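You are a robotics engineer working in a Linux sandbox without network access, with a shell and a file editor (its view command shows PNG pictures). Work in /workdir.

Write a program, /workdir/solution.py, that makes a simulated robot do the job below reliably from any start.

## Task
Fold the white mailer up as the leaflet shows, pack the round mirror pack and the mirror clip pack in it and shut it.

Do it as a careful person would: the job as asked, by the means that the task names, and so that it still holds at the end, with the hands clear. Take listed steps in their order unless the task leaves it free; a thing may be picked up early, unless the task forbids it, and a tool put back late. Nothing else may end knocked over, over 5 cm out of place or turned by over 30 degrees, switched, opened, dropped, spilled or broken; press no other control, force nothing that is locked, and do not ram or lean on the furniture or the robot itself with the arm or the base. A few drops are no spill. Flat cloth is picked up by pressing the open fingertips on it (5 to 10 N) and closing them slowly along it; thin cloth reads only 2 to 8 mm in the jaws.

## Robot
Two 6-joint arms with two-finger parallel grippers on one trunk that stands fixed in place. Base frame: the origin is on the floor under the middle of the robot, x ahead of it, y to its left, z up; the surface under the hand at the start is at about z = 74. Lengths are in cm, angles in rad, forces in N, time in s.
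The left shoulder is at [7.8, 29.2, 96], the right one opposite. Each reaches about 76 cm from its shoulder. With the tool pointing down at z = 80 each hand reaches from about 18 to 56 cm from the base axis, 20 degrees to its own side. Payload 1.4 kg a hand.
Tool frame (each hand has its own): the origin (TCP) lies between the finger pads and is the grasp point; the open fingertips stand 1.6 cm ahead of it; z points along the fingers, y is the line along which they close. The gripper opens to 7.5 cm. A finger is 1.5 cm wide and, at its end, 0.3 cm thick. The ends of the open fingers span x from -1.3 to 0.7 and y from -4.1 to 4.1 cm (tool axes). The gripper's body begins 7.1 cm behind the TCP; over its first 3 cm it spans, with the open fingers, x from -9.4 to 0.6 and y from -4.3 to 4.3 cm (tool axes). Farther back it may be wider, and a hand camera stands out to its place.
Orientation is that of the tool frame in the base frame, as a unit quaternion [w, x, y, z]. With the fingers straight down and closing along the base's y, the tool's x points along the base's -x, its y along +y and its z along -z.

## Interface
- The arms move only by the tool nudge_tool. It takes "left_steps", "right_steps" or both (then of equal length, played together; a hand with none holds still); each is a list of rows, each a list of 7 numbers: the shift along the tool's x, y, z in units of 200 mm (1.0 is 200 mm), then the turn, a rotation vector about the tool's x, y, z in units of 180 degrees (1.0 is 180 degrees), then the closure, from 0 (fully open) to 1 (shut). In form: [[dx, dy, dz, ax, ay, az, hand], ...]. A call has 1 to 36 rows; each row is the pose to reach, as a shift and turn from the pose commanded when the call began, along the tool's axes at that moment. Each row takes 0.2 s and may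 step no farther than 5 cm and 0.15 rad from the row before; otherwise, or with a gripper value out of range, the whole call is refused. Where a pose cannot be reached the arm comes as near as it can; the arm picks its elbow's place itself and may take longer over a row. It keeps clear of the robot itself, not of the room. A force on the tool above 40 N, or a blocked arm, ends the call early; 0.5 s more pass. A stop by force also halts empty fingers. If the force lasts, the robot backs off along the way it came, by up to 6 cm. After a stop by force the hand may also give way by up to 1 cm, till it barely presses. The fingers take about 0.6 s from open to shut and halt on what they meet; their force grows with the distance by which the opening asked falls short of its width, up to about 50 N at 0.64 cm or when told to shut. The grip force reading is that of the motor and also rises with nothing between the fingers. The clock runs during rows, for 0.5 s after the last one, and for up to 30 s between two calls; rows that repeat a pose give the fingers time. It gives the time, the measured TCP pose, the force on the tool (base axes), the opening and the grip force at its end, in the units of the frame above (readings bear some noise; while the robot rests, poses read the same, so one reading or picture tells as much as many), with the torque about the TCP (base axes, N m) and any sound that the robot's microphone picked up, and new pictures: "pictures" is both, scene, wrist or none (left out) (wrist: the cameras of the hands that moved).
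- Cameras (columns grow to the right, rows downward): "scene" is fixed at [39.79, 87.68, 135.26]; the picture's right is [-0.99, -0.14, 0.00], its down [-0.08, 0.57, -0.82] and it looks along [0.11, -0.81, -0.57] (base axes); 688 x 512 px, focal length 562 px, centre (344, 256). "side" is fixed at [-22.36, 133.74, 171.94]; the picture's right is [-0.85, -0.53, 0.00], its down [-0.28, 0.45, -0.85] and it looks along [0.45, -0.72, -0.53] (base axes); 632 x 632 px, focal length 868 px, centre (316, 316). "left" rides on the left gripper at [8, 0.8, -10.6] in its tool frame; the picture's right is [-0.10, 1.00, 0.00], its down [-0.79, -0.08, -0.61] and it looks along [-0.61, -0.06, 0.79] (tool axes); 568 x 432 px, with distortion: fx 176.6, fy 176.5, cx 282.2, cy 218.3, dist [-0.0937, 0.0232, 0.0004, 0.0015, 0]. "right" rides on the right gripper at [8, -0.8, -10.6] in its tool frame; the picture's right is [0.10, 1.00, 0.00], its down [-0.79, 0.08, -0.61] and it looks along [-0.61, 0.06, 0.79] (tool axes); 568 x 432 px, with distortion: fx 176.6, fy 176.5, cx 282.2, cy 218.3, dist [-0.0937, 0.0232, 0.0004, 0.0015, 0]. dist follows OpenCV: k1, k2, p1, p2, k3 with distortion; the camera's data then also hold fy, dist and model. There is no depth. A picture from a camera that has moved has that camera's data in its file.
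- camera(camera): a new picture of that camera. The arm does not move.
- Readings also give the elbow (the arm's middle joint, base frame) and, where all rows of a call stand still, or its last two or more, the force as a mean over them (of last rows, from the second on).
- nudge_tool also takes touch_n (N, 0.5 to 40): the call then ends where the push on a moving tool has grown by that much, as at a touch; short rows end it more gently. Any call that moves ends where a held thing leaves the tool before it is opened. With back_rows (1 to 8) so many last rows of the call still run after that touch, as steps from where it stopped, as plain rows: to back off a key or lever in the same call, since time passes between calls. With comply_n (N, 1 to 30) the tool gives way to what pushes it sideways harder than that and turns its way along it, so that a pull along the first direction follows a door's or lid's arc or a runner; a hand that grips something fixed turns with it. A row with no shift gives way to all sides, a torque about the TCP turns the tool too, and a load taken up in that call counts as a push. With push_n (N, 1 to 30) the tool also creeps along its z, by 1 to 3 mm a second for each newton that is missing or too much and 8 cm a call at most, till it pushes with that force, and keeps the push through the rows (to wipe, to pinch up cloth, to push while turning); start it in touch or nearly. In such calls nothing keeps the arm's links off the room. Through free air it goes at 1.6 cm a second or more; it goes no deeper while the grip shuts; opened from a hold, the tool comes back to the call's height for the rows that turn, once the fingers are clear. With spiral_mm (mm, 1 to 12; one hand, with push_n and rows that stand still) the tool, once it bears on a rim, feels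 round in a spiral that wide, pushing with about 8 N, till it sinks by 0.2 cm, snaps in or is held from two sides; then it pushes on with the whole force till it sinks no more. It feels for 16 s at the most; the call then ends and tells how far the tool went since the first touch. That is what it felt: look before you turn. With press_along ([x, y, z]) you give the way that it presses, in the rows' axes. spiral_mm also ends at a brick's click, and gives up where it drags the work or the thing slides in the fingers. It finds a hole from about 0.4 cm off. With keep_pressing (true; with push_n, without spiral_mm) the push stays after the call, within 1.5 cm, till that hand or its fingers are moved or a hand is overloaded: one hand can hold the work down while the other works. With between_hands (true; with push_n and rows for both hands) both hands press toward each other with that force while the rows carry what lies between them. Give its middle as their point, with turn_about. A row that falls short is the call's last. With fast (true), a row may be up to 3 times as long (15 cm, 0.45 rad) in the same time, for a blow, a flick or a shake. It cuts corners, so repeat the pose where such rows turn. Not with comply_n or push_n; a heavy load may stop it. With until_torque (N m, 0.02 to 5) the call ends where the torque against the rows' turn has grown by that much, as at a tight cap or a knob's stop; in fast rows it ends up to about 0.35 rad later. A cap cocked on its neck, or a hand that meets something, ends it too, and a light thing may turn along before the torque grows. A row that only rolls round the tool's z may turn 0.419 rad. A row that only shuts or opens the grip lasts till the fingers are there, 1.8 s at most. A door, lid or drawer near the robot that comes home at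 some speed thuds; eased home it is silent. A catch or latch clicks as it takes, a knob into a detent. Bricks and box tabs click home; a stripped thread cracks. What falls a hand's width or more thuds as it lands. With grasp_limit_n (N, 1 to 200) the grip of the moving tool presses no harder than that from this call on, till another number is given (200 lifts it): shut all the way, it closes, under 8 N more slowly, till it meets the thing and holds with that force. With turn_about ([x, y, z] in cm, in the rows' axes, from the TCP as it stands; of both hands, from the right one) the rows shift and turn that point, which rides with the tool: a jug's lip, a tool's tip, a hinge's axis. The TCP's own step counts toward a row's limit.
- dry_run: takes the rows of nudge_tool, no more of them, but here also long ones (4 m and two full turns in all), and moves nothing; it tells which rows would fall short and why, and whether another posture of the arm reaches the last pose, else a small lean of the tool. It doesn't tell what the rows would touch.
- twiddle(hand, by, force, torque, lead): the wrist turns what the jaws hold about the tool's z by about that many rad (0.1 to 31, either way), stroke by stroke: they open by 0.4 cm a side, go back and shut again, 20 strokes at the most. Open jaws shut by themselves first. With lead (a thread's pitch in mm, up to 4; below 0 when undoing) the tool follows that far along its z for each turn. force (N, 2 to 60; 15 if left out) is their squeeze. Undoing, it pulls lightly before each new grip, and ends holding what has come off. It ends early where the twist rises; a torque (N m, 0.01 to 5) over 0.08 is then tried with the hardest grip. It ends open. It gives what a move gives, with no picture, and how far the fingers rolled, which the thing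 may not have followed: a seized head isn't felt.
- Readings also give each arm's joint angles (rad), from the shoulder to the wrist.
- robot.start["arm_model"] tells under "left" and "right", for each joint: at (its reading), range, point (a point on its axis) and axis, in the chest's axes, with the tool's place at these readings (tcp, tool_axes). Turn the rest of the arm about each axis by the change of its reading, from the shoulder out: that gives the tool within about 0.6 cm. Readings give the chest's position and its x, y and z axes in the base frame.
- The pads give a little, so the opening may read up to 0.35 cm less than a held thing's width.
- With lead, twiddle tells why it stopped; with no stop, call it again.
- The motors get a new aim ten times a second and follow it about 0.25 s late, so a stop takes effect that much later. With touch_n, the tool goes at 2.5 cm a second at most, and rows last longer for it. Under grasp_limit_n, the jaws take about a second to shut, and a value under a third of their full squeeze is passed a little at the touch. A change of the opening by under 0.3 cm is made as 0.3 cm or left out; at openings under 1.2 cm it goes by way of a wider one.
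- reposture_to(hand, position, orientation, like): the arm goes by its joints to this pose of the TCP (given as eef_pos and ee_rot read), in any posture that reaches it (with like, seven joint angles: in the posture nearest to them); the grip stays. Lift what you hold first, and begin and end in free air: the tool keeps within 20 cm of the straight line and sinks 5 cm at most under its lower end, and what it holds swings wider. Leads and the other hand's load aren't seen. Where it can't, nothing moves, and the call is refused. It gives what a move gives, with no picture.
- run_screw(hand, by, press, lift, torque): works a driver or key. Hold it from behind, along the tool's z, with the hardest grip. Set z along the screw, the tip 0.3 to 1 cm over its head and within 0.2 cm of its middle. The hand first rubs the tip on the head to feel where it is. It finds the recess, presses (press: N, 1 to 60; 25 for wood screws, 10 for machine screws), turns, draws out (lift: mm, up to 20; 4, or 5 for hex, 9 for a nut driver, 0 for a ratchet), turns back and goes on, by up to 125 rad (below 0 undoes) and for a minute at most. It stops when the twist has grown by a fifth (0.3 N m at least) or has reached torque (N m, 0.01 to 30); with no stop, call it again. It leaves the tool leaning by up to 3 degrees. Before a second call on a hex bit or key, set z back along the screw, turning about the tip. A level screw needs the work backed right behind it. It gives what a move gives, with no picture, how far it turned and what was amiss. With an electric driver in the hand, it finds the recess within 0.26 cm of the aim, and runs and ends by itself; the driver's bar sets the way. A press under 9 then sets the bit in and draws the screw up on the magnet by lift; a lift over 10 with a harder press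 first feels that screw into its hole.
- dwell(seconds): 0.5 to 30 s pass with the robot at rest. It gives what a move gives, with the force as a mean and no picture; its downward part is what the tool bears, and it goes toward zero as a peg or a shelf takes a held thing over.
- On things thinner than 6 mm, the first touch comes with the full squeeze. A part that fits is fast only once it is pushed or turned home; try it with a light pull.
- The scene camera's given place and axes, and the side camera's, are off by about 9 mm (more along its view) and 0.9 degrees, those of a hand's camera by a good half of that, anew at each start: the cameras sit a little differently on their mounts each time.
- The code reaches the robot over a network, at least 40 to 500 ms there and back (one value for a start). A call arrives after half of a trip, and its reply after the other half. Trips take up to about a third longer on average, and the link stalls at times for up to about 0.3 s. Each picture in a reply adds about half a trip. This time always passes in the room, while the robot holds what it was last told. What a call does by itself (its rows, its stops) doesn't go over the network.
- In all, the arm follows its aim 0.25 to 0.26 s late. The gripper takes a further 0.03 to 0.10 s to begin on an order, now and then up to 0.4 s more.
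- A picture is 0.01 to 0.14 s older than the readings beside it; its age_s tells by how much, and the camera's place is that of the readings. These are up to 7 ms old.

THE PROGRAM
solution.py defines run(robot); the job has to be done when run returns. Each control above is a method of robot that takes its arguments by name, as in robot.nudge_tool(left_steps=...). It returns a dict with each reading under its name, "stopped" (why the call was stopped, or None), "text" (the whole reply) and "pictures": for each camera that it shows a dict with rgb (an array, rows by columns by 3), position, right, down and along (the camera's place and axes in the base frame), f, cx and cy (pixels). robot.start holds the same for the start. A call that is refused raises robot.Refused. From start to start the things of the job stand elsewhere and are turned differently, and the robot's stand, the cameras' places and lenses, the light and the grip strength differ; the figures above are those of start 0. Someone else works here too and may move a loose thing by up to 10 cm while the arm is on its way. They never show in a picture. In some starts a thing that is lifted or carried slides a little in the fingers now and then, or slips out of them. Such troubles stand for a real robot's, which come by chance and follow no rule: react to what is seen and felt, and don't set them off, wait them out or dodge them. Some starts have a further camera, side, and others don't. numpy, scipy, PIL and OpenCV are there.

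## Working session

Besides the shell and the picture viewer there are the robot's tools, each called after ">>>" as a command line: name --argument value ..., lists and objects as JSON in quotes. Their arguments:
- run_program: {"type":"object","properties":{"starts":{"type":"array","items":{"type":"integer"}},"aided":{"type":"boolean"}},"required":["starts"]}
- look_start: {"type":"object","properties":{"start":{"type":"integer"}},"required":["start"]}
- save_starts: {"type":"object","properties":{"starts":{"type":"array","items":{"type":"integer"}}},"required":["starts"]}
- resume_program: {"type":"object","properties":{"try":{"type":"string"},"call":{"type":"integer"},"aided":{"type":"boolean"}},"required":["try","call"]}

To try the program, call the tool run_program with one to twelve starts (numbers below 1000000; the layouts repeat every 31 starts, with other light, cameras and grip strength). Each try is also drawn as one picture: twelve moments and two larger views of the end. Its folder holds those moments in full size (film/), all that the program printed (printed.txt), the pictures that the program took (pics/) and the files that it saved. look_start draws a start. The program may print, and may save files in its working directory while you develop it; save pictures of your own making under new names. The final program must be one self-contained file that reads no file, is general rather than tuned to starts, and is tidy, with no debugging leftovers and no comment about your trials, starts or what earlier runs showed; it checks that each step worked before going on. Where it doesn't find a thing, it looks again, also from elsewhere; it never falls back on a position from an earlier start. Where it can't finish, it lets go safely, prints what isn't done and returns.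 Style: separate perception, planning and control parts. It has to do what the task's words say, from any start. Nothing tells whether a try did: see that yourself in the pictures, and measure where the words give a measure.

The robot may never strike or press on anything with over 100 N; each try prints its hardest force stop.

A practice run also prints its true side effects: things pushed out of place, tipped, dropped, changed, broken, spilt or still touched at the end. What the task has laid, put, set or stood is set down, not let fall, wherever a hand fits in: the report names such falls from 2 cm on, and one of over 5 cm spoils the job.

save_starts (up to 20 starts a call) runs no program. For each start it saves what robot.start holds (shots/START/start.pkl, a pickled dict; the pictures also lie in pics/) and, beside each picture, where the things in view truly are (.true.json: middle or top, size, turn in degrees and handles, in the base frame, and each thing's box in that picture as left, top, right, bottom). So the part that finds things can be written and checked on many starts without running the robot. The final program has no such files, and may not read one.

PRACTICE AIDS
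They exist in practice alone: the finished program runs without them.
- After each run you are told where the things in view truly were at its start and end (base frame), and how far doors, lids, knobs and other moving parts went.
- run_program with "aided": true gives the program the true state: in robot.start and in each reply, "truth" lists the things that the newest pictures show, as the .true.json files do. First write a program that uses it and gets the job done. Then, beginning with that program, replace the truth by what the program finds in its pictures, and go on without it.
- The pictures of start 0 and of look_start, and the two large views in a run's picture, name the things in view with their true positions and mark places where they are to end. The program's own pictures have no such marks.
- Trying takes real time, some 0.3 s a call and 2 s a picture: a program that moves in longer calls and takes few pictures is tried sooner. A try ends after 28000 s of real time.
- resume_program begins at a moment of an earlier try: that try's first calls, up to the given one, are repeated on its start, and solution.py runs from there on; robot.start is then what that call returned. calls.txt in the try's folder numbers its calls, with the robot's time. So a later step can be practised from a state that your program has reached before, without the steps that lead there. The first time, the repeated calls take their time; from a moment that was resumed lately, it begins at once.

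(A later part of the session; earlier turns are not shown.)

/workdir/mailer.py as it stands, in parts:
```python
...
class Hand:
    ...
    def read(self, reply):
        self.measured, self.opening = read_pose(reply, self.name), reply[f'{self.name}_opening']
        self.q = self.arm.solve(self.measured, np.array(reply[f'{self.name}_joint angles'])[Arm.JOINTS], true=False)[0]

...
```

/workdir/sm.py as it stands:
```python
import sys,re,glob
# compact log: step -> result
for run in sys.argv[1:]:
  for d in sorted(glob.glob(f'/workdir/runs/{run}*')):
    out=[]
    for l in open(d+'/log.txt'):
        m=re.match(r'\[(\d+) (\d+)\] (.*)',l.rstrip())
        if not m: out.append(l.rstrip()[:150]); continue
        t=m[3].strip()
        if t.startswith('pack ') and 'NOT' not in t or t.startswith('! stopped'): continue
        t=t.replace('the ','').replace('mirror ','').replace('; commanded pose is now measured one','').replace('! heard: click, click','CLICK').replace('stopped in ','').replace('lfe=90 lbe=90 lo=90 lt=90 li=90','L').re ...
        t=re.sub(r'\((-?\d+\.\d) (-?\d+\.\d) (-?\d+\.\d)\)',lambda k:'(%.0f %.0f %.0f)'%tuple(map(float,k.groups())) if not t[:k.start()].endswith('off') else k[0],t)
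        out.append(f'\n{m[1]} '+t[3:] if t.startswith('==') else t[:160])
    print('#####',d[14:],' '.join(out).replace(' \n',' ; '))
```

```bash
cd /workdir
cat src/2_perception.py
```

```text
# ======================================================================================
# Perception
# ======================================================================================

def camera_pose(picture):
    axes = np.array([picture['right'], picture['down'], picture['along']]).T
    return pose(Rotation.from_matrix(axes).as_matrix(), picture['position'])


class View:
    """A hand camera's picture, where it was taken from, and which pixels the robot hides."""

    def __init__(self, picture, camera, solids):
        self.camera = camera
        self.table_edge = -np.inf       # outlines before the ground nearer than this x are not relied on
        self.focal, self.centre = vec(picture['f'], picture['fy']), vec(picture['cx'], picture['cy'])
        self.distortion = picture['dist']
        red, green, blue = np.log(cv2.GaussianBlur(picture['rgb'].astype(np.float32), (0, 0), 0.7) + 3).transpose(2, 0, 1)
        self.warmth, self.redness, self.shade = red - blue, red - green, (red + green + blue) / 3
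        self.shape = self.shade.shape
        hidden = np.zeros(self.shape, np.uint8)
        for solid in solids:
            uv, ahead = self.project(solid)
            if ahead.sum() > 2:
                cv2.fillConvexPoly(hidden, cv2.convexHull(uv[ahead].astype(np.int32)), 1)
        self.clear = cv2.dilate(hidden, np.ones((9, 9), np.uint8)) == 0
        # Wood is much warmer in colour than white card, in light and in shadow alike.
        lit = self.clear & (self.shade > np.percentile(self.shade[self.clear], 60) - 0.4)
        self.wood_warmth = np.median(self.warmth[lit & (self.warmth > np.percentile(self.warmth[lit], 92) - 0.22)])
        wood = lit & (np.abs(self.warmth - self.wood_warmth) < 0.08)
        self.wood_redness, self.wood_shade = np.median(self.redness[wood]), np.median(self.shade[wood])
        self.whiteness = np.clip((self.wood_warmth - 0.25 - self.warmth) / 0.12, -1, 1) * self.clear

    def project(self, points):
        """Pixels of base-frame points, and which of them lie well in front of the camera."""
        local = (points - self.camera[:3, 3]) @ self.camera[:3, :3]
        depth = np.maximum(local[..., 2], 0.25 * np.linalg.norm(local[..., :2], axis=-1) + 1e-6)
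        x, y = local[..., 0] / depth, local[..., 1] / depth
        k1, k2, p1, p2, k3 = self.distortion
        r = x * x + y * y
        radial = 1 + k1 * r + k2 * r * r + k3 * r ** 3
        bent = np.stack([x * radial + 2 * p1 * x * y + p2 * (r + 2 * x * x),
                         y * radial + p1 * (r + 2 * y * y) + 2 * p2 * x * y], -1)
        return bent * self.focal + self.centre, local[..., 2] >= depth

    def onto_plane(self, uv, z):
        """The point at height z that a pixel shows."""
        matrix = np.array([[self.focal[0], 0, self.centre[0]], [0, self.focal[1], self.centre[1]], [0, 0, 1]])
        x, y = cv2.undistortPoints(np.array([[uv]], float), matrix, np.array(self.distortion))[0, 0]
        ray = self.camera[:3, :3] @ vec(x, y, 1)
        return self.camera[:3, 3] + ray * (z - self.camera[2, 3]) / min(ray[2], -1e-3)

    @staticmethod
    def sample(image, uv):
        return map_coordinates(image, [uv[..., 1], uv[..., 0]], order=1, mode='nearest')

    def shows(self, uv):
        column, row = np.round(np.moveaxis(uv, -1, 0)).astype(int)
        inside = (row > 1) & (row < self.shape[0] - 2) & (column > 1) & (column < self.shape[1] - 2)
        return inside & self.clear[row * inside, column * inside]


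# ---- The table seen from above -------------------------------------------------------

CELL = 0.5
GRID_X, GRID_Y = np.meshgrid(np.arange(0, 100, CELL), np.arange(-75, 75, CELL), indexing='ij')
GRID = np.stack([GRID_X, GRID_Y], -1)


def from_above(view, table):
    """Maps over GRID: seen at all, whiteness, and bare wood."""
    uv, ahead = view.project(np.dstack([GRID, np.full(GRID_X.shape, table)]))
    seen = ahead & view.shows(uv) & (np.linalg.norm(GRID - view.camera[:2, 3], axis=-1) < 65)
    wood = ((np.abs(view.sample(view.warmth, uv) - view.wood_warmth) < 0.22)
            & (np.abs(view.sample(view.redness, uv) - view.wood_redness) < 0.1)
            & (view.sample(view.shade, uv) > view.wood_shade - 0.75))
    return seen, view.sample(view.whiteness, uv) * seen, wood & seen


def footprint(frame, points, margin=0.0):
    """Which table points (x, y) the flat blank covers."""
    local = (points - frame[:2, 3]) @ frame[:2, :2]
    return np.any([within(name, local, margin) for name in PANELS], axis=0)


def find_blank(view, table):
    """The flat blank's frame, by matching its shape to the white parts of the table."""
    whiteness = from_above(view, table)[1][::2, ::2].astype(np.float32)
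    reach = 38
    whiteness = cv2.copyMakeBorder(whiteness, *[reach] * 4, cv2.BORDER_CONSTANT, value=0)
    points = np.stack(np.meshgrid(*[np.arange(-reach, reach + 1.0)] * 2, indexing='ij'), -1)
    best = (-np.inf, None)
    for heading in range(-180, 180, 4):
        inside = footprint(planar(0, 0, heading), points, 0.2).astype(np.uint8)
        template = 2.0 * inside - cv2.dilate(inside, np.ones((9, 9), np.uint8))
        scores = cv2.matchTemplate(whiteness, template.astype(np.float32), cv2.TM_CCORR)
        i, j = np.unravel_index(scores.argmax(), scores.shape)
        if scores[i, j] > best[0]:
            best = (scores[i, j], planar(*GRID[2 * i, 2 * j], heading, table))
    return Mailer(best[1])


# ---- The mailer's edges in a picture ---------------------------------------------------

def sample_outlines():
    """Points along all outlines: panel index, place, outward normal, and whether it is a cut."""
    rows = []
    for index, (name, panel) in enumerate(PANELS.items()):
        neighbours = [n for n in PANELS if n == panel.parent or PANELS[n].parent == name]
        for a, b in zip(panel.outline, np.roll(panel.outline, -1, 0)):
            length = np.linalg.norm(b - a)
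            along = (b - a) / length
            outward = vec(along[1], -along[0])
            for step in np.arange(0.45, length - 0.4, 0.6):
                p = a + step * along
                in_thumb_notch = name == 'front' and p[0] < -13 and abs(p[1]) < 1.4
                on_tab = name.endswith('inner') and abs(p[1]) > 24.5 and 2 < abs(p[0]) < 5
                if not in_thumb_notch and not on_tab:
                    rows.append((index, *p, *outward, not any(within(n, p + 0.1 * outward) for n in neighbours)))
    rows = np.array(rows)
    flat = np.zeros(len(rows))
    return rows[:, 0].astype(int), np.c_[rows[:, 1:3], flat], np.c_[rows[:, 3:5], flat], rows[:, 5] > 0


RIM_PANEL, RIM_POINT, RIM_NORMAL, RIM_CUT = sample_outlines()
CARRIES = np.array([[name in carried_by(crease) for crease in CREASES] for name in PANELS])
SKYLINE, BROWN_CUT, STEP = range(3)     # card before the table, a cut that faces us, card before card
Edges = namedtuple('Edges', 'panel point uv normal kind')


def world_frames(mailer):
    return mailer.frame @ np.array(list(panel_frames(mailer.angles).values()))


def first_hit(frames, eye, points, skip):
    """Where the rays from the eye to the points first meet a panel, as a share of their length."""
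    nearest = np.full(len(points), np.inf)
    for index, name in enumerate(PANELS):
        to_panel = inverse(frames[index])
        origin, rays = apply(to_panel, eye), (points - eye) @ frames[index][:3, :3]
        share = (CARD / 2 - origin[2]) / np.where(np.abs(rays[:, 2]) < 1e-9, 1e-9, rays[:, 2])
        hit = (share > 0) & (skip != index) & within(name, origin + share[:, None] * rays, 0.1)
        nearest = np.where(hit, np.minimum(nearest, share), nearest)
    return nearest


def expected_edges(view, mailer, panels=None):
    """The edges that a view should show of the mailer."""
    chosen = np.ones(len(RIM_PANEL), bool) if panels is None else np.isin(
        RIM_PANEL, [list(PANELS).index(name) for name in panels])
    panel, cut = RIM_PANEL[chosen], RIM_CUT[chosen]
    frames, eye = world_frames(mailer), view.camera[:3, 3]
    R = frames[panel, :3, :3]
    middle = np.einsum('nij,nj->ni', R, RIM_POINT[chosen] + CARD / 2 * UP) + frames[panel, :3, 3]
    outward, sight = np.einsum('nij,nj->ni', R, RIM_NORMAL[chosen]), eye - middle
    distance = np.linalg.norm(sight, axis=1)
    sight /= distance[:, None]
    squareness = (sight * R[:, :, 2]).sum(1)
    face = R[:, :, 2] * np.sign(squareness)[:, None]
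    point = middle + CARD / 2 * face
    along = cross(face, outward)
    across = cross(along, sight) * np.sign((cross(along, sight) * outward).sum(1))[:, None]
    across /= np.linalg.norm(across, axis=1)[:, None] + 1e-9
    band = np.maximum((sight * outward).sum(1), 0) * CARD
    visible = first_hit(frames, eye, point - 0.15 * outward, panel) > 1 - 0.25 / distance
    beyond = first_hit(frames, eye, point + (band + 0.35)[:, None] * across, panel)
    kind = np.where(np.isinf(beyond), SKYLINE, np.where(cut & (band > 0.12), BROWN_CUT, STEP))
    point = np.where(((kind == SKYLINE) & (band > 0))[:, None], middle, point)
    uv, ahead = view.project(point)
    tangent = view.project(point + 0.05 * along)[0] - uv
    normal = np.c_[-tangent[:, 1], tangent[:, 0]] / (np.linalg.norm(tangent, axis=1)[:, None] + 1e-9)
    normal *= np.sign(((view.project(point + 0.05 * across)[0] - uv) * normal).sum(1))[:, None]
    ground_x = eye[0] + sight[:, 0] * (mailer.frame[2, 3] - eye[2]) / np.maximum(sight[:, 2], 1e-3)
    distinct = np.where(kind == SKYLINE, ground_x > view.table_edge,
                        cut & ((kind == BROWN_CUT) | (beyond > 1 + 1.0 / distance)))
    keep = (visible & ahead & distinct & (beyond > 1 - 0.6 / distance) & view.shows(uv)
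            & (np.abs((along * sight).sum(1)) < 0.97) & ((np.abs(squareness) > 0.08) | (kind == SKYLINE)))
    return Edges(panel[keep], point[keep], uv[keep], normal[keep], kind[keep])


def edge_strength(view, edges, offsets):
    """How much like the expected edge the picture looks at offsets along each normal (1: quite)."""
    line = edges.uv[:, None] + offsets[None, :, None] * edges.normal[:, None]
    outside, inside = line + 1.5 * edges.normal[:, None], line - 1.5 * edges.normal[:, None]
    warmer = view.sample(view.warmth, outside) - view.sample(view.warmth, inside)
    lighter = view.sample(view.shade, outside) - view.sample(view.shade, inside)
    beyond_cut = view.sample(view.shade, line + 3 * edges.normal[:, None]) - view.sample(view.shade, line)
    strength = np.choose(edges.kind[:, None], (np.maximum(warmer / 0.25, -lighter / 0.6),
                                               np.maximum((warmer - 0.5 * lighter) / 0.3, np.minimum(beyond_cut / 0.4, 0.7)),
                                               np.abs(lighter) / 0.25))
    return strength * view.shows(line)


def match_edges(view, edges, reach):
    """The offset of the best edge within `reach` pixels of each expected one, and its strength."""
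    offsets = np.arange(-reach - 0.5, reach + 0.6, 0.5)
    strength = edge_strength(view, edges, offsets)
    peak = (strength[:, 1:-1] >= strength[:, :-2]) & (strength[:, 1:-1] >= strength[:, 2:])
    merit = np.minimum(strength[:, 1:-1], 1.2) * peak * (1 - 0.4 * (offsets[1:-1] / reach) ** 2)
    rows, best = np.arange(len(merit)), merit.argmax(1) + 1
    before, at, after = (strength[rows, best + k] for k in (-1, 0, 1))
    shift = np.clip(0.5 * (before - after) / np.minimum(before - 2 * at + after, -1e-6), -0.5, 0.5)
    return offsets[best] + 0.5 * shift, at * peak[rows, best - 1]


def refine(views, mailer, slack, reaches, camera_slack=(0.004, 0.12), place_slack=(3.0, 10.0)):
    """Fits the mailer's place, the creases in `slack` and the cameras' poses to the edges seen.

    The slacks are the expected errors. The views' cameras are corrected in place."""
    spread = np.r_[place_slack[0], place_slack[0], place_slack[1], [slack.get(c, 1e-3) for c in CREASES],
                   np.tile(np.repeat(camera_slack, 3), len(views))]
    first_camera, moved = 3 + len(CREASES), np.zeros(len(spread))
    for reach in reaches:
        frames = world_frames(mailer)[1:]
        hinges = np.array([apply(F, PANELS[c].hinge) for F, c in zip(frames, CREASES)])
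        axes = np.array([F[:3, :3] @ PANELS[c].axis for F, c in zip(frames, CREASES)])
        rows, misses = [], []
        for k, view in enumerate(views):
            edges = expected_edges(view, mailer)
            offset, strength = match_edges(view, edges, reach)
            slope = np.stack([((view.project(edges.point + 0.01 * e)[0] - edges.uv) * edges.normal).sum(1) / 0.01
                              for e in np.eye(3)], 1)
            J = np.zeros((len(slope), len(spread)))
            J[:, :2] = slope @ mailer.frame[:3, :2]
            J[:, 2] = np.radians(cross(edges.point - mailer.frame[:3, 3], slope)[:, 2])
            J[:, 3:first_camera] = np.radians(
                (cross(edges.point[:, None] - hinges, slope[:, None]) * axes).sum(2)) * CARRIES[edges.panel]
            J[:, first_camera + 6 * k:first_camera + 6 * k + 6] = -np.c_[
                cross(edges.point - view.camera[:3, 3], slope) @ view.camera[:3, :3], slope @ view.camera[:3, :3]]
            rows.append(J[strength > 0.45])
            misses.append(offset[strength > 0.45])
        J, miss, step = np.vstack(rows), np.concatenate(misses), np.zeros(len(spread))
        for scale in np.geomspace(reach, max(0.6, reach / 6), 6):
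            weight = 1 / (1 + ((miss - J @ step) / scale) ** 2) ** 2 / 1.5 ** 2
            step = np.linalg.solve(J.T @ (J * weight[:, None]) + np.diag(spread ** -2.0),
                                   J.T @ (weight * miss) - moved / spread ** 2)
        moved += step
        mailer = mailer.shifted(*step[:3]).folded({c: mailer[c] + d for c, d in zip(CREASES, step[3:])})
        for k, view in enumerate(views):
            view.camera = view.camera @ twist(step[first_camera + 6 * k:])
    return mailer


def edges_found(views, mailer, panels=None, tolerance=1.5):
    """The kind of each expected edge point, and whether the views show it."""
    kinds, found = [], []
    for view in views:
        edges = expected_edges(view, mailer, panels)
        offset, strength = match_edges(view, edges, 3)
        kinds.append(edges.kind)
        found.append((strength > 0.45) & (np.abs(offset) < tolerance))
    return np.concatenate(kinds), np.concatenate(found)


def is_seen(views, mailer, share):
    found = edges_found(views, mailer)[1]
    return found.sum() > max(70, share * len(found))


def locate_camera(view, blank, reaches=(24, 16, 10, 6, 3, 3)):
    """Corrects a view's camera against the flat blank; tells whether that worked."""
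    refine([view], blank, {}, reaches, camera_slack=(0.2, 6.0), place_slack=(1e-4, 1e-4))
    return is_seen([view], blank, 0.6)


def sight_blank(view, guess=None):
    """The camera's pose in the flat blank's frame, or None."""
    camera = view.camera
    for search in [False] * (guess is not None) + [True]:
        blank = find_blank(view, TABLE) if search else guess
        found = locate_camera(view, blank)
        located, view.camera = view.camera, camera
        if found:
            return inverse(blank.frame) @ located
    return None


def guess_blank(views):
    """The flat blank's place as far as the uncalibrated cameras tell it, or None."""
    for view in views:
        camera = sight_blank(view)
        if camera is not None:
            frame = view.camera @ inverse(camera)
            return Mailer(planar(*frame[:2, 3], heading_of(frame), TABLE))
    return None


def calibrate(arms, sightings, blank):
    """Fits the arms' errors and the blank's place to sightings (hand, joints, camera in the blank's frame).

    Gives the blank, and how far from it each sighting still puts it."""
    size = len(Arm.SPREAD)
    spread = np.r_[Arm.SPREAD, Arm.SPREAD, 5, 5, 15, 0.1]

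    def split(x):
        return {'left': x[:size], 'right': x[size:2 * size]}, blank.frame @ planar(*x[2 * size:])

    def misfit(x):
        errors, frame = split(x * spread)
        off = [inverse(arms[hand].camera(q, errors[hand])) @ frame @ camera for hand, q, camera in sightings]
        return np.r_[np.ravel([np.r_[E[:3, 3] / 0.08, cv2.Rodrigues(E[:3, :3])[0][:, 0] / 0.005] for E in off]), x]

    fit = least_squares(misfit, np.zeros(len(spread)), loss='soft_l1', max_nfev=40)
    errors, frame = split(fit.x * spread)
    for hand in HANDS:
        arms[hand].errors = errors[hand]
    return Mailer(frame), [gap(frame, arms[hand].camera(q) @ inverse(camera))[0] for hand, q, camera in sightings]


# ---- Following the mailer while it is folded -----------------------------------------------

CREASE_RANGES = {'front': (0, 100), 'back': (0, 92), 'lid': (-40, 92), 'tuck': (0, 96), 'ear': (-48, 92),
                 'wing': (0, 112), 'outer': (0, 92), 'inner': (0, 160)}


def evidence(views, mailer):
    """How well the views bear the mailer out; an outline before the table counts most."""
    kinds, found = edges_found(views, mailer, tolerance=2.5)
    return np.where(kinds == SKYLINE, np.where(found, 1, -1), np.where(found, 0.8, -0.4)).sum()


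def scan_crease(views, mailer, crease):
    """The mailer with the angle at a crease that the views bear out best; in doubt it stays."""
    def guess(angle):
        if crease.endswith('inner'):    # the narrow wall top shares the inner wall's bend
            return mailer.folded({crease: angle / 2, PANELS[crease].parent: angle / 2})
        return mailer.folded({crease: angle, **({'lid': mailer['lid'] + mailer['back'] - angle} if crease == 'back' else {})})

    low, high = CREASE_RANGES[crease.split()[-1]]
    other = max(map(guess, range(low, high + 1, 4)), key=lambda m: evidence(views, m))
    return other if evidence(views, other) > evidence(views, mailer) + 8 else mailer


def best_fit(views, guesses, slack, reaches=(12, 8, 5, 3, 3), **slacks):
    """The guess that fits the views best once refined, together with the views as corrected for it."""
    trials = [[copy(view) for view in views] for _ in guesses]
    return max(((own, refine(own, guess, slack, reaches, **slacks)) for own, guess in zip(trials, guesses)),
               key=lambda fit: evidence(*fit))


def track(views, mailer, outcome, fixed=()):
    """The mailer as the views show it, or None. The creases in `outcome` may have gone to the angles given there."""
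    slack = {crease: 9 if crease in outcome else 4 for crease in CREASES
             if crease not in fixed and not crease.endswith('top')}
    bent = [crease for crease, angle in outcome.items() if abs(angle - mailer[crease]) > 15]
    guesses = [mailer.folded(outcome), mailer][:1 + bool(outcome)]
    fit = best_fit(views, guesses, slack)
    for radius in (3, 6, 9, 12):
        if not is_seen(*fit, 0.65):
            around = [guess.shifted(radius * np.cos(a), radius * np.sin(a), heading) for guess in guesses
                      for a in np.arange(0, 2 * np.pi, 3 / radius) for heading in (-12, 0, 12)]
            fit = best_fit(views, [fit[1], best_fit(views, around, slack, (20, 12, 6))[1]], slack)
    own, mailer = fit
    for crease in slack:
        found = edges_found(own, mailer, [crease])[1]
        rolled_down = crease.endswith('inner') and mailer[crease.replace('inner', 'outer')] > 78
        if (crease in bent or found.sum() < 0.3 * len(found) - 3) and not rolled_down:
            mailer = scan_crease(own, mailer, crease)
    own, mailer = best_fit(views, [mailer], slack)
    plausible = {crease: np.clip(mailer[crease], *CREASE_RANGES[crease.split()[-1]]) for crease in slack}
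    return mailer.folded(plausible) if is_seen(own, mailer, 0.6) else None


# ---- The table's edge, free places and the packs -------------------------------------------

def step_lines(view, blank):
    """The lines before the blank, about square to x, all along which a view shows a step: their x at y = 0."""
    def looks(points):
        uv, ahead = view.project(np.dstack([points, np.full(points.shape[:2], blank.frame[2, 3])]))
        values = np.stack([view.sample(image, uv) for image in (view.shade, view.warmth, view.redness)], -1)
        return np.where((ahead & view.shows(uv) & ~footprint(blank.frame, points, 1.5))[..., None], values, np.nan)

    xs = np.arange(8, blank.frame[0, 3] - WALL, CELL)
    x, y = np.meshgrid(xs, view.camera[1, 3] + np.arange(-40, 40), indexing='ij')
    strength = np.zeros(len(xs))
    for slope in np.linspace(-0.08, 0.08, 17):
        values = looks(np.dstack([x + slope * y, y]))
        for i, steps in enumerate(np.abs(values[2:] - values[:-2]).sum(-1), 1):
            if np.isfinite(steps).sum() > 25:
                strength[i] = max(strength[i], np.nanpercentile(steps, 25))
    return xs[(strength > 0.15) & (strength >= maximum_filter1d(strength, 7))]


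def find_table_edge(views, blank):
    """The x of the table's near edge, or 0 where it lies too near the robot to be seen or to matter."""
    lines = np.concatenate([[0.0]] + [step_lines(view, blank) for view in views])
    return lines[lines > lines.max() - 2.5].mean()


def free_ground(views, table, edge):
    """Map over GRID of the bare table top."""
    seen, _, wood = np.sum([from_above(view, table) for view in views], axis=0)
    return (wood > 0.4 * seen) & (GRID_X > edge)


BEARINGS = np.array([(np.cos(a), np.sin(a)) for a in np.radians(np.arange(0, 360, 15))])
Sighting = namedtuple('Sighting', 'frame misfit share')


def pack_corners(pack):
    return block(*((-pack.size[0] / 2, pack.size[0] / 2, -pack.size[1] / 2, pack.size[1] / 2, z)
                   for z in (0, pack.size[2])), (2, 2, 2))


def pack_blobs(view, pack):
    """The pixels of the largest patches in a pack's colour: with the white beside them, which may be a label, and alone."""
    redder = view.redness - view.wood_redness
    depth = -0.13 - redder if pack.colour == 'teal' else 1.3 * np.minimum(redder, (view.warmth - view.wood_warmth) / 2)
    depth = depth * view.clear * (view.shade > view.wood_shade - 2.2)
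    count, regions = cv2.connectedComponents(cv2.dilate((depth > 0.09).astype(np.uint8), np.ones((3, 3), np.uint8)))
    patches = [(regions == k) & (depth > 0.09) for k in np.flatnonzero(np.bincount(regions[depth > 0.28], minlength=count) > 12)]
    whites = cv2.connectedComponents((view.whiteness > -0.5).astype(np.uint8) * view.clear * (depth < 0.09))[1]
    sizes, blobs = np.bincount(whites.ravel()), []
    for patch in sorted(patches, key=np.sum, reverse=True)[:4]:
        beside = np.unique(whites[cv2.dilate(patch.astype(np.uint8), np.ones((7, 7), np.uint8)) > 0])
        label = np.isin(whites, beside[sizes[beside] < 2.5 * patch.sum()])
        blobs += [patch | cv2.dilate(label.astype(np.uint8), np.ones((2, 2), np.uint8)), patch]
    return [np.argwhere(blob)[:, ::-1] for blob in blobs]


def fit_pack(view, pack, blob, level, hidden):
    """Lays the pack's outline round a blob. Where it is hidden, the outline may reach beyond the blob."""
    corners, extent = pack_corners(pack), (blob @ BEARINGS.T).max(0) + 0.2
    middle = view.onto_plane(blob.mean(0), level + pack.size[2] / 2)
    scale = np.linalg.norm(middle - view.camera[:3, 3]) / view.focal[0]

    def outline(x):
        points = apply(planar(*x, level), corners)
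        reach = view.project(points)[0] @ BEARINGS.T
        return (reach.max(0) - extent) * scale, points[reach.argmax(0)]

    def misfit(x):
        excess, points = outline(x)
        return excess * np.where((excess > 0) & hidden(points), 0.05, 1)

    starts = sorted((vec(*middle[:2], a) for a in range(0, 180, 15)), key=lambda x: np.abs(misfit(x)).sum())
    fit = min((least_squares(misfit, x, loss='soft_l1', f_scale=0.15, x_scale=(1, 1, 15), max_nfev=20)
               for x in starts[:4]), key=lambda fit: fit.cost)
    return Sighting(planar(*fit.x, level), np.abs(fit.fun).mean(), 1 - hidden(outline(fit.x)[1]).mean())


def find_pack(views, pack, mailer):
    """The best sighting of a pack, on the table or on the mailer, or None."""
    frames, best = world_frames(mailer), (np.inf, None)
    for view in views:
        eye = view.camera[:3, 3]

        def hidden(points):
            return ~view.shows(view.project(points)[0]) | (first_hit(frames, eye, points + 0.4 * UP, 0) < 0.99)

        for blob in pack_blobs(view, pack):
            spot = view.onto_plane(blob.mean(0), mailer.frame[2, 3] + 1)
            in_tray = within('floor', apply(inverse(mailer.frame), spot))
            sighting = fit_pack(view, pack, blob, mailer.frame[2, 3] + CARD * in_tray, hidden)
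            distance = np.linalg.norm(spot - eye)
            doubt = sighting.misfit + distance / 100 + 1.5 * (1 - sighting.share)
            if sighting.misfit < 0.1 + distance / 150 and sighting.share > 0.3 and distance < 75 and doubt < best[0]:
                best = (doubt, sighting)
    return best[1]
```

```bash
cd /workdir && awk 'length>120 {print FILENAME": "FNR": "length}' src/*.py; python3 -m pyflakes mailer.py 2>&1 | head; python3 - <<'E'
import ast,re,collections
src=open('/workdir/mailer.py').read(); t=ast.parse(src)
names=set()
for n in ast.walk(t):
    if isinstance(n,(ast.FunctionDef,ast.ClassDef)): names.add(n.name)
    if isinstance(n,ast.Name) and isinstance(n.ctx,ast.Store): names.add(n.id)
    if isinstance(n,ast.alias): names.add(n.asname or n.name)
    if isinstance(n,ast.Attribute) and isinstance(n.ctx,ast.Store): names.add(n.attr)
    if isinstance(n,ast.arg): names.add(n.arg)
print([n for n in names if len(re.findall(r'\b'+n+r'\b',src))<2])
for f in ast.walk(t):
    if isinstance(f,ast.FunctionDef):
        loads={n.id for n in ast.walk(f) if isinstance(n,ast.Name) and isinstance(n.ctx,ast.Load)}
        st={n.id for n in ast.walk(f) if isinstance(n,ast.Name) and isinstance(n.ctx,ast.Store)}|{a.arg for a in f.args.args}
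        u=st-loads-{'_','self'}
        if u: print(f.name,u)
E
```

```text
src/2_perception.py: 20: 122
src/2_perception.py: 191: 125
src/2_perception.py: 329: 126
src/2_perception.py: 408: 124
src/2_perception.py: 413: 129
src/3_planning.py: 171: 121
src/3_planning.py: 190: 125
src/3_planning.py: 218: 123
src/3_planning.py: 349: 125
src/3_planning.py: 356: 124
src/3_planning.py: 381: 124
src/3_planning.py: 409: 121
src/3_planning.py: 410: 122
src/4_control.py: 52: 122
src/4_control.py: 60: 123
src/4_control.py: 200: 122
src/4_control.py: 212: 126
src/4_control.py: 226: 129
src/4_control.py: 238: 123
src/4_control.py: 351: 121
src/4_control.py: 362: 125
src/5_job.py: 22: 121
src/5_job.py: 25: 133
src/5_job.py: 27: 122
src/5_job.py: 53: 132
src/5_job.py: 73: 124
src/5_job.py: 74: 136
src/5_job.py: 112: 123
src/5_job.py: 266: 121
python3.13: No module named pyflakes
['__getitem__']
interpolate {'path'}
```

```bash
cd /workdir && sed -i "s/if t.startswith('pack ') and 'NOT' not in t or t.startswith('! stopped'): continue/if t.startswith('pack ') and 'NOT' not in t or t.startswith('! stopped') or t.startswith('. ') or 'held thing left' in t: continue/" sm.py && python sm.py 132
```

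```text
##### 132_start22 calibration 16 median 0.11 p75 0.23 max 0.49 last 0.09 lines [14.5] [14.5] SURVEY (36 14 -2)  z 74.02 edge 14.5 true (37 13 -4)  65s ; 50 moving clip pack aside (36 14 -2) ; 69 mv back (35 9 -1) ; 85 mv back 1 (34 7 -0) ; 94 lifting a wing (34 8 -0) lw=19 ; 108 raising back wall (34 8 1) b=88 l=-28 lbe=-38 lw=16 rbe=-38 ; 123 mv front (39 2 1) b=85 ; 135 mv front 1 (40 1 1) ; 143 lifting front wall (40 2 1) ; 159 lifting front wall 1 (40 2 1) f=15 ; 173 raising front wall (40 2 0) f=94 lfe=-38 rfe=-39 ; 185 easing front wall (40 2 0) f=86 ; 193 folding left front ear (40 2 -0) f=82 lfe=84 rfe=-37 ; 203 folding left back ear (40 2 -0) lbe=88 ; 214 folding right front ear (40 2 0) rfe=82 ; 224 folding right back ear (40 2 0) b=78 rbe=83 ; 235 lifting left wall (40 2 0) li=10 ; 247 raising left wall (40 2 -0) lo=49 lt=3 li=19 ; 258 righting back wall (40 2 0) b=91 lo=41 ; 268 righting front wall (40 1 0) f=90 lo=24 ; 278 raising left wall 1 (40 1 0) lo=49 ; 289 closing left wall CLICK (40 1 0) L ; 315 lifting right wall (40 1 1) ri=8 ; 327 raising right wall (40 2 1) rfe=85 ro=50 ri=19 ; 338 closing right wall CLICK (40 1 1) R ; 368 packing round pack (40 1 1) ; 389 packing clip pack (40 1 1) (40 1 1) ; 411 creasing left wing (41 1 -0) l=-19 lw=59 ; 426 folding left wing (41 1 -5) lw=80 ; 436 folding left wing 1 (42 0 -9) tk=0 lw=102 ; 447 mv lid flaps (41 0 -1) ; 457 creasing right wing (41 0 -1) l=-16 rw=58 | TRUE off(0.4 0.1 -0.2) ; 472 folding right wing (42 1 4) rw=100 ; 483 mv tuck (42 -2 19) ; 493 creasing tuck flap (42 -2 19) tk=57 ; 509 mv shut (38 -2 89) ; 519 lowering lid (38 -3 88) l=18 tk=55 ; 531 shutting lid (38 -3 89) l=92 tk=86 PRINT The mailer is folded, packed and shut. END
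##### 132_start23 calibration 17 median 0.12 p75 0.17 max 0.22 last 0.12 lines [15.5 22. ] [15. 22.] SURVEY (43 6 19)  z 74.03 edge 22.0 true (43 5 19)  63s ; 47 moving round pack aside ; 64 moving clip pack aside (42 5 19) ; 83 mv back (37 6 8) ; 96 mv back 1 (36 6 5) ; 105 mv back 2 (35 6 3) ; 113 lifting a wing (35 6 2) lw=20 ; 125 raising back wall (34 6 4) b=87 l=-29 lbe=-40 lw=13 rbe=-38 ; 140 mv front (39 2 -0) ; 158 lifting front wall (39 3 -0) f=14 ; 172 raising front wall (40 2 -0) f=95 lfe=-40 rfe=-40 ; 185 mv tray (40 0 0) f=90 ; 195 easing front wall (40 0 0) f=84 ; 203 folding left front ear (40 0 0) lfe=86 ; 213 folding left back ear (40 0 0) lbe=87 ; 224 folding right front ear (40 0 0) rfe=83 ; 234 folding right back ear (40 0 0) b=79 rbe=83 ; 245 lifting left wall (40 0 0) li=11 ; 257 raising left wall (40 0 0) lo=50 lt=3 li=18 ; 268 righting back wall (40 -0 2) b=90 lo=39 ; 278 righting front wall (40 -0 2) f=90 ; 288 closing left wall CLICK (40 -0 2) L ; 311 lifting right wall (41 -0 2) l=-34 ri=12 ; 323 raising right wall (40 -0 2) ro=50 ri=19 ; 334 closing right wall CLICK (41 -0 2) R ; 361 packing round pack (41 -0 2) ; 382 packing clip pack (41 -0 2) (41 -0 2) ; 404 creasing left wing (41 -0 1) l=-20 lw=59 ; 419 folding left wing (42 -1 -3) lw=101 ; 429 creasing right wing (42 -1 -3) rw=58 ; 444 folding right wing (42 0 3) rw=84 ; 454 folding right wing 1 (43 0 7) rw=103 ; 465 mv tuck (42 -2 20) ; 475 creasing tuck flap (42 -2 19) l=-19 tk=58 ; 492 mv shut (38 -2 90) rw=107 ; 502 lowering lid (38 -3 89) l=21 tk=52 rw=110 | TRUE l=14 rw=102 ; 514 shutting lid (38 -4 88) b=92 l=88 tk=88 | TRUE rw=102 PRINT The mailer is folded, packed and shut. END
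##### 132_start24 calibration 17 median 0.18 p75 0.21 max 0.40 last 0.16 lines [15.  21.5] [15.  21.5] SURVEY (40 17 -29)  z 74.01 edge 21.5 true (40 17 -28)  72s ; 47 moving round pack aside PRINT Trouble with moving round pack aside: round pack is not in jaws, which are 0.0 cm apart ; 59 moving round pack aside 1 ; 78 moving clip pack aside (40 17 -29) ; 97 mv back (35 9 -9) ; 111 mv back 1 (34 7 -3) ; 120 lifting a wing (34 7 -3) lw=20 ; 132 raising back wall ! left hand out of reach, approached as far as arm can: row 1 (row 1: arm can't take that pose from this posture; short by 0.0 cm and 0.052 rad) (34 7 -1) b=87 l=-30 lfe=0 lbe=-38 lw=15 rbe=-40 ; 149 mv front (39 2 -0) rfe=-0 ; 160 mv front 1 (40 1 0) ; 169 lifting front wall (40 1 0) f=15 ; 183 raising front wall (40 1 0) f=95 lfe=-41 rfe=-41 ; 195 easing front wall (40 1 0) f=85 ; 203 folding left front ear (40 1 0) lfe=83 ; 213 folding left back ear (40 1 0) lbe=87 ; 224 folding right front ear (40 1 0) rfe=84 ; 234 folding right back ear (40 1 0) b=82 rbe=87 ; 245 lifting left wall (40 1 0) li=11 ; 257 raising left wall (40 1 0) lo=48 lt=3 li=22 | TRUE lbend=20 ; 268 righting back wall (40 1 1) b=91 lo=38 li=18 ; 278 righting front wall (41 0 1) f=89 lo=25 ; 288 raising left wall 1 (41 0 1) lo=47 li=24 | TRUE lbend=20 ; 299 closing left wall CLICK (41 0 1) L ; 326 lifting right wall (41 1 1) ri=9 ; 338 raising right wall (41 1 1) rfe=86 ro=50 rt=3 ri=16 ; 349 closing right wall CLICK (41 0 1) R ; 379 packing round pack (41 0 1) ; 400 packing clip pack (41 0 1) (41 0 1) ; 422 creasing left wing (41 0 0) l=-21 lw=60 ; 437 folding left wing (42 -0 -5) lw=81 ; 447 folding left wing 1 (42 -1 -9) lw=104 ; 458 mv lid flaps (40 0 -0) ; 468 creasing right wing (40 0 -0) l=-19 rw=59 ; 483 folding right wing (41 1 4) rw=99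 ; 498 mv tuck (42 -2 20) ; 508 creasing tuck flap (42 -2 20) tk=58 ; 525 mv shut (38 -2 90) rw=102 ; 535 lowering lid (38 -3 90) l=14 ; 547 shutting lid (38 -3 90) l=92 tk=86 PRINT The mailer is folded, packed and shut. END
##### 132_start25 calibration 17 median 0.12 p75 0.20 max 0.32 last 0.07 lines [15.5] [17.] SURVEY (32 9 6)  z 74.03 edge 16.2 true (32 9 5)  68s ; 50 moving clip pack aside (32 9 6) ; 69 mv back (32 8 8) ; 96 mv back 1 (33 7 3) ; 107 lifting a wing (33 7 4) lw=21 ; 119 raising back wall (33 7 5) b=88 l=-29 lbe=-41 lw=16 rbe=-41 ; 134 mv front (39 3 3) b=86 ; 150 mv front 1 (40 2 1) ; 159 lifting front wall (40 2 1) f=8 ; 173 raising front wall (41 2 -1) f=94 lfe=-38 rfe=-38 ; 185 easing front wall (41 2 -1) f=85 ; 193 folding left front ear (41 2 -2) f=82 lfe=84 ; 203 folding left back ear (41 2 -2) l=-33 lbe=86 ; 214 folding right front ear (41 2 -1) rfe=81 ; 224 folding right back ear (41 2 -1) b=81 rbe=82 ; 235 lifting left wall (41 2 -1) li=11 ; 247 raising left wall (41 2 -1) lo=49 lt=3 li=18 ; 258 righting back wall (41 1 0) b=92 lo=39 ; 268 righting front wall (41 1 -0) f=90 lo=16 ; 278 raising left wall 1 (41 1 -0) f=87 lo=50 ; 289 closing left wall CLICK (41 1 -0) L ; 315 lifting right wall (41 1 0) ri=8 ; 327 raising right wall (41 1 0) rfe=84 ro=50 ri=19 ; 338 closing right wall CLICK (41 1 0) R ; 368 packing round pack (41 1 0) ; 389 packing clip pack (41 1 0) (41 1 0) ; 411 creasing left wing (42 1 -1) l=-22 lw=59 ; 426 folding left wing (42 0 -6) lw=81 ; 437 folding left wing 1 (43 -0 -10) lw=102 ; 448 mv lid flaps (41 0 -1) ; 458 creasing right wing (41 0 -0) rw=57 ; 473 folding right wing (42 1 4) rw=82 ; 484 folding right wing 1 (43 1 8) rw=102 ; 495 mv tuck (42 -2 20) ; 505 creasing tuck flap (42 -2 19) tk=58 ; 522 mv shut (38 -3 90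) tk=61 rw=107 | TRUE rw=101 ; 532 lowering lid (38 -3 88) l=18 tk=55 | TRUE rw=101 ; 544 shutting lid (39 -4 88) l=88 tk=88 | TRUE rw=101 PRINT The mailer is folded, packed and shut. END
##### 132_start26 calibration 17 median 0.15 p75 0.22 max 0.61 last 0.03 lines [12.  14.5 21. ] [12.5 20.5] SURVEY (35 10 40)  z 74.01 edge 20.8 true (37 9 38)  70s ; 50 moving clip pack aside (35 10 40) l=3 ; 69 mv back (35 7 15) ; 92 mv back 1 (35 6 5) ; 106 mv back 2 (35 6 3) ; 114 lifting a wing (35 6 4) lw=20 ; 126 raising back wall (34 7 5) b=90 l=-32 lbe=-41 lw=12 rbe=-38 | TRUE b=85 l=-26 ; 141 mv front (39 3 1) b=87 ; 162 mv front 1 (40 2 1) ; 189 lifting front wall (40 2 1) f=9 | TRUE l=-27 ; 203 raising front wall (40 2 -2) f=93 lfe=-31 rfe=-34 rbe=-42 ; 215 easing front wall (40 2 -2) f=84 ; 223 folding left front ear (40 2 -2) f=81 lfe=85 rfe=-30 ; 233 folding left back ear (40 2 -2) lbe=84 ; 244 folding right front ear (40 2 -1) rfe=83 ; 254 folding right back ear (40 2 -1) b=78 rbe=83 ; 265 lifting left wall (40 2 -2) li=15 ; 279 raising left wall (40 2 -2) lo=50 lt=3 li=18 ; 290 righting back wall (40 2 -1) b=91 lo=40 ; 300 righting front wall (40 2 -0) f=91 ; 310 closing left wall CLICK (40 2 -1) lbe=90 lo=90 lt=90 li=90 ; 336 lifting right wall (41 2 -0) ri=8 ; 348 raising right wall (41 2 -0) rfe=89 rbe=85 ro=51 rt=3 ri=16 ; 359 closing right wall CLICK (41 2 -0) rbe=90 ro=90 rt=90 ri=90 ; 390 packing round pack (41 2 -0) ; 411 packing clip pack (41 2 -0) (41 2 -0) ; 433 creasing left wing (41 2 -2) l=-22 lw=61 ; 448 folding left wing (42 2 -5) lw=82 | TRUE l=-20 tk=0 ; 458 folding left wing 1 (42 1 -8) lw=107 | TRUE l=-19 ; 469 mv lid flaps (41 0 -0) ; 479 creasing right wing (41 0 -0) l=-21 rw=57 ; 494 folding right wing (42 1 5) rw=102 ; 506 mv tuck (42 -2 19) ; 516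 creasing tuck flap (42 -2 19) tk=59 ; 532 mv shut (38 -2 90) tk=62 rw=106 | TRUE rw=101 ; 542 lowering lid (38 -3 89) l=18 tk=57 rw=108 | TRUE rw=101 ; 554 shutting lid (39 -3 88) l=88 tk=88 | TRUE rw=100 PRINT The mailer is folded, packed and shut. END
##### 132_start28 calibration 17 median 0.13 p75 0.25 max 0.49 last 0.10 lines [13. 16.] [15.] SURVEY (36 18 -8)  z 74.04 edge 15.5 true (36 19 -7)  64s ; 50 moving clip pack aside (36 18 -8) ; 69 mv back (34 8 -1) ; 82 mv back 1 (34 6 -0) ; 94 lifting a wing (34 6 -1) lw=19 ; 106 raising back wall (34 6 1) b=87 l=-29 lbe=-41 lw=13 rbe=-39 ; 121 mv front (40 2 1) ; 133 lifting front wall (40 2 1) f=11 ; 147 raising front wall (40 2 0) f=94 lfe=-36 rfe=-37 ; 159 easing front wall (40 2 0) f=86 ; 167 folding left front ear (40 2 0) f=82 lfe=84 ; 177 folding left back ear (40 2 0) lbe=87 ; 188 folding right front ear (40 2 0) rfe=82 ; 198 folding right back ear (40 2 0) b=80 rbe=86 ; 209 lifting left wall (40 2 0) li=10 ; 221 raising left wall (40 2 0) lo=45 lt=3 li=35 | TRUE lo=50 lbend=19 ; 232 righting back wall (40 1 2) b=91 lo=34 | TRUE lo=40 lbend=18 ; 242 righting front wall (40 1 2) f=90 lo=18 li=20 | TRUE lbend=18 ; 252 raising left wall 1 (40 1 2) f=87 lo=46 li=32 | TRUE lbend=19 ; 263 closing left wall CLICK (40 1 2) L ; 289 lifting right wall (41 1 2) l=-35 ri=9 ; 301 raising right wall (41 1 2) rfe=87 ro=51 ri=19 ; 312 closing right wall CLICK (41 1 2) R ; 342 packing round pack (41 1 2) tk=11 | TRUE tk=0 ; 363 packing clip pack (41 1 2) tk=14 | TRUE tk=0 (41 1 2)  | TRUE tk=0 ; 385 creasing left wing (41 1 1) l=-20 tk=9 lw=61 | TRUE tk=0 ; 400 folding left wing (42 0 -5) tk=7 lw=92 | TRUE tk=0 ; 410 creasing right wing (42 0 -5) rw=58 ; 425 folding right wing (42 1 -0) rw=103 ; 436 mv tuck (42 -2 19) ; 446 creasing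 tuck flap (42 -2 19) tk=59 ; 462 mv shut (38 -2 90)  | TRUE tk=55 rw=101 ; 472 lowering lid (38 -3 89) l=18 tk=54 | TRUE rw=101 ; 484 shutting lid (38 -4 89) l=87 tk=89 | TRUE rw=101 PRINT The mailer is folded, packed and shut. END
```

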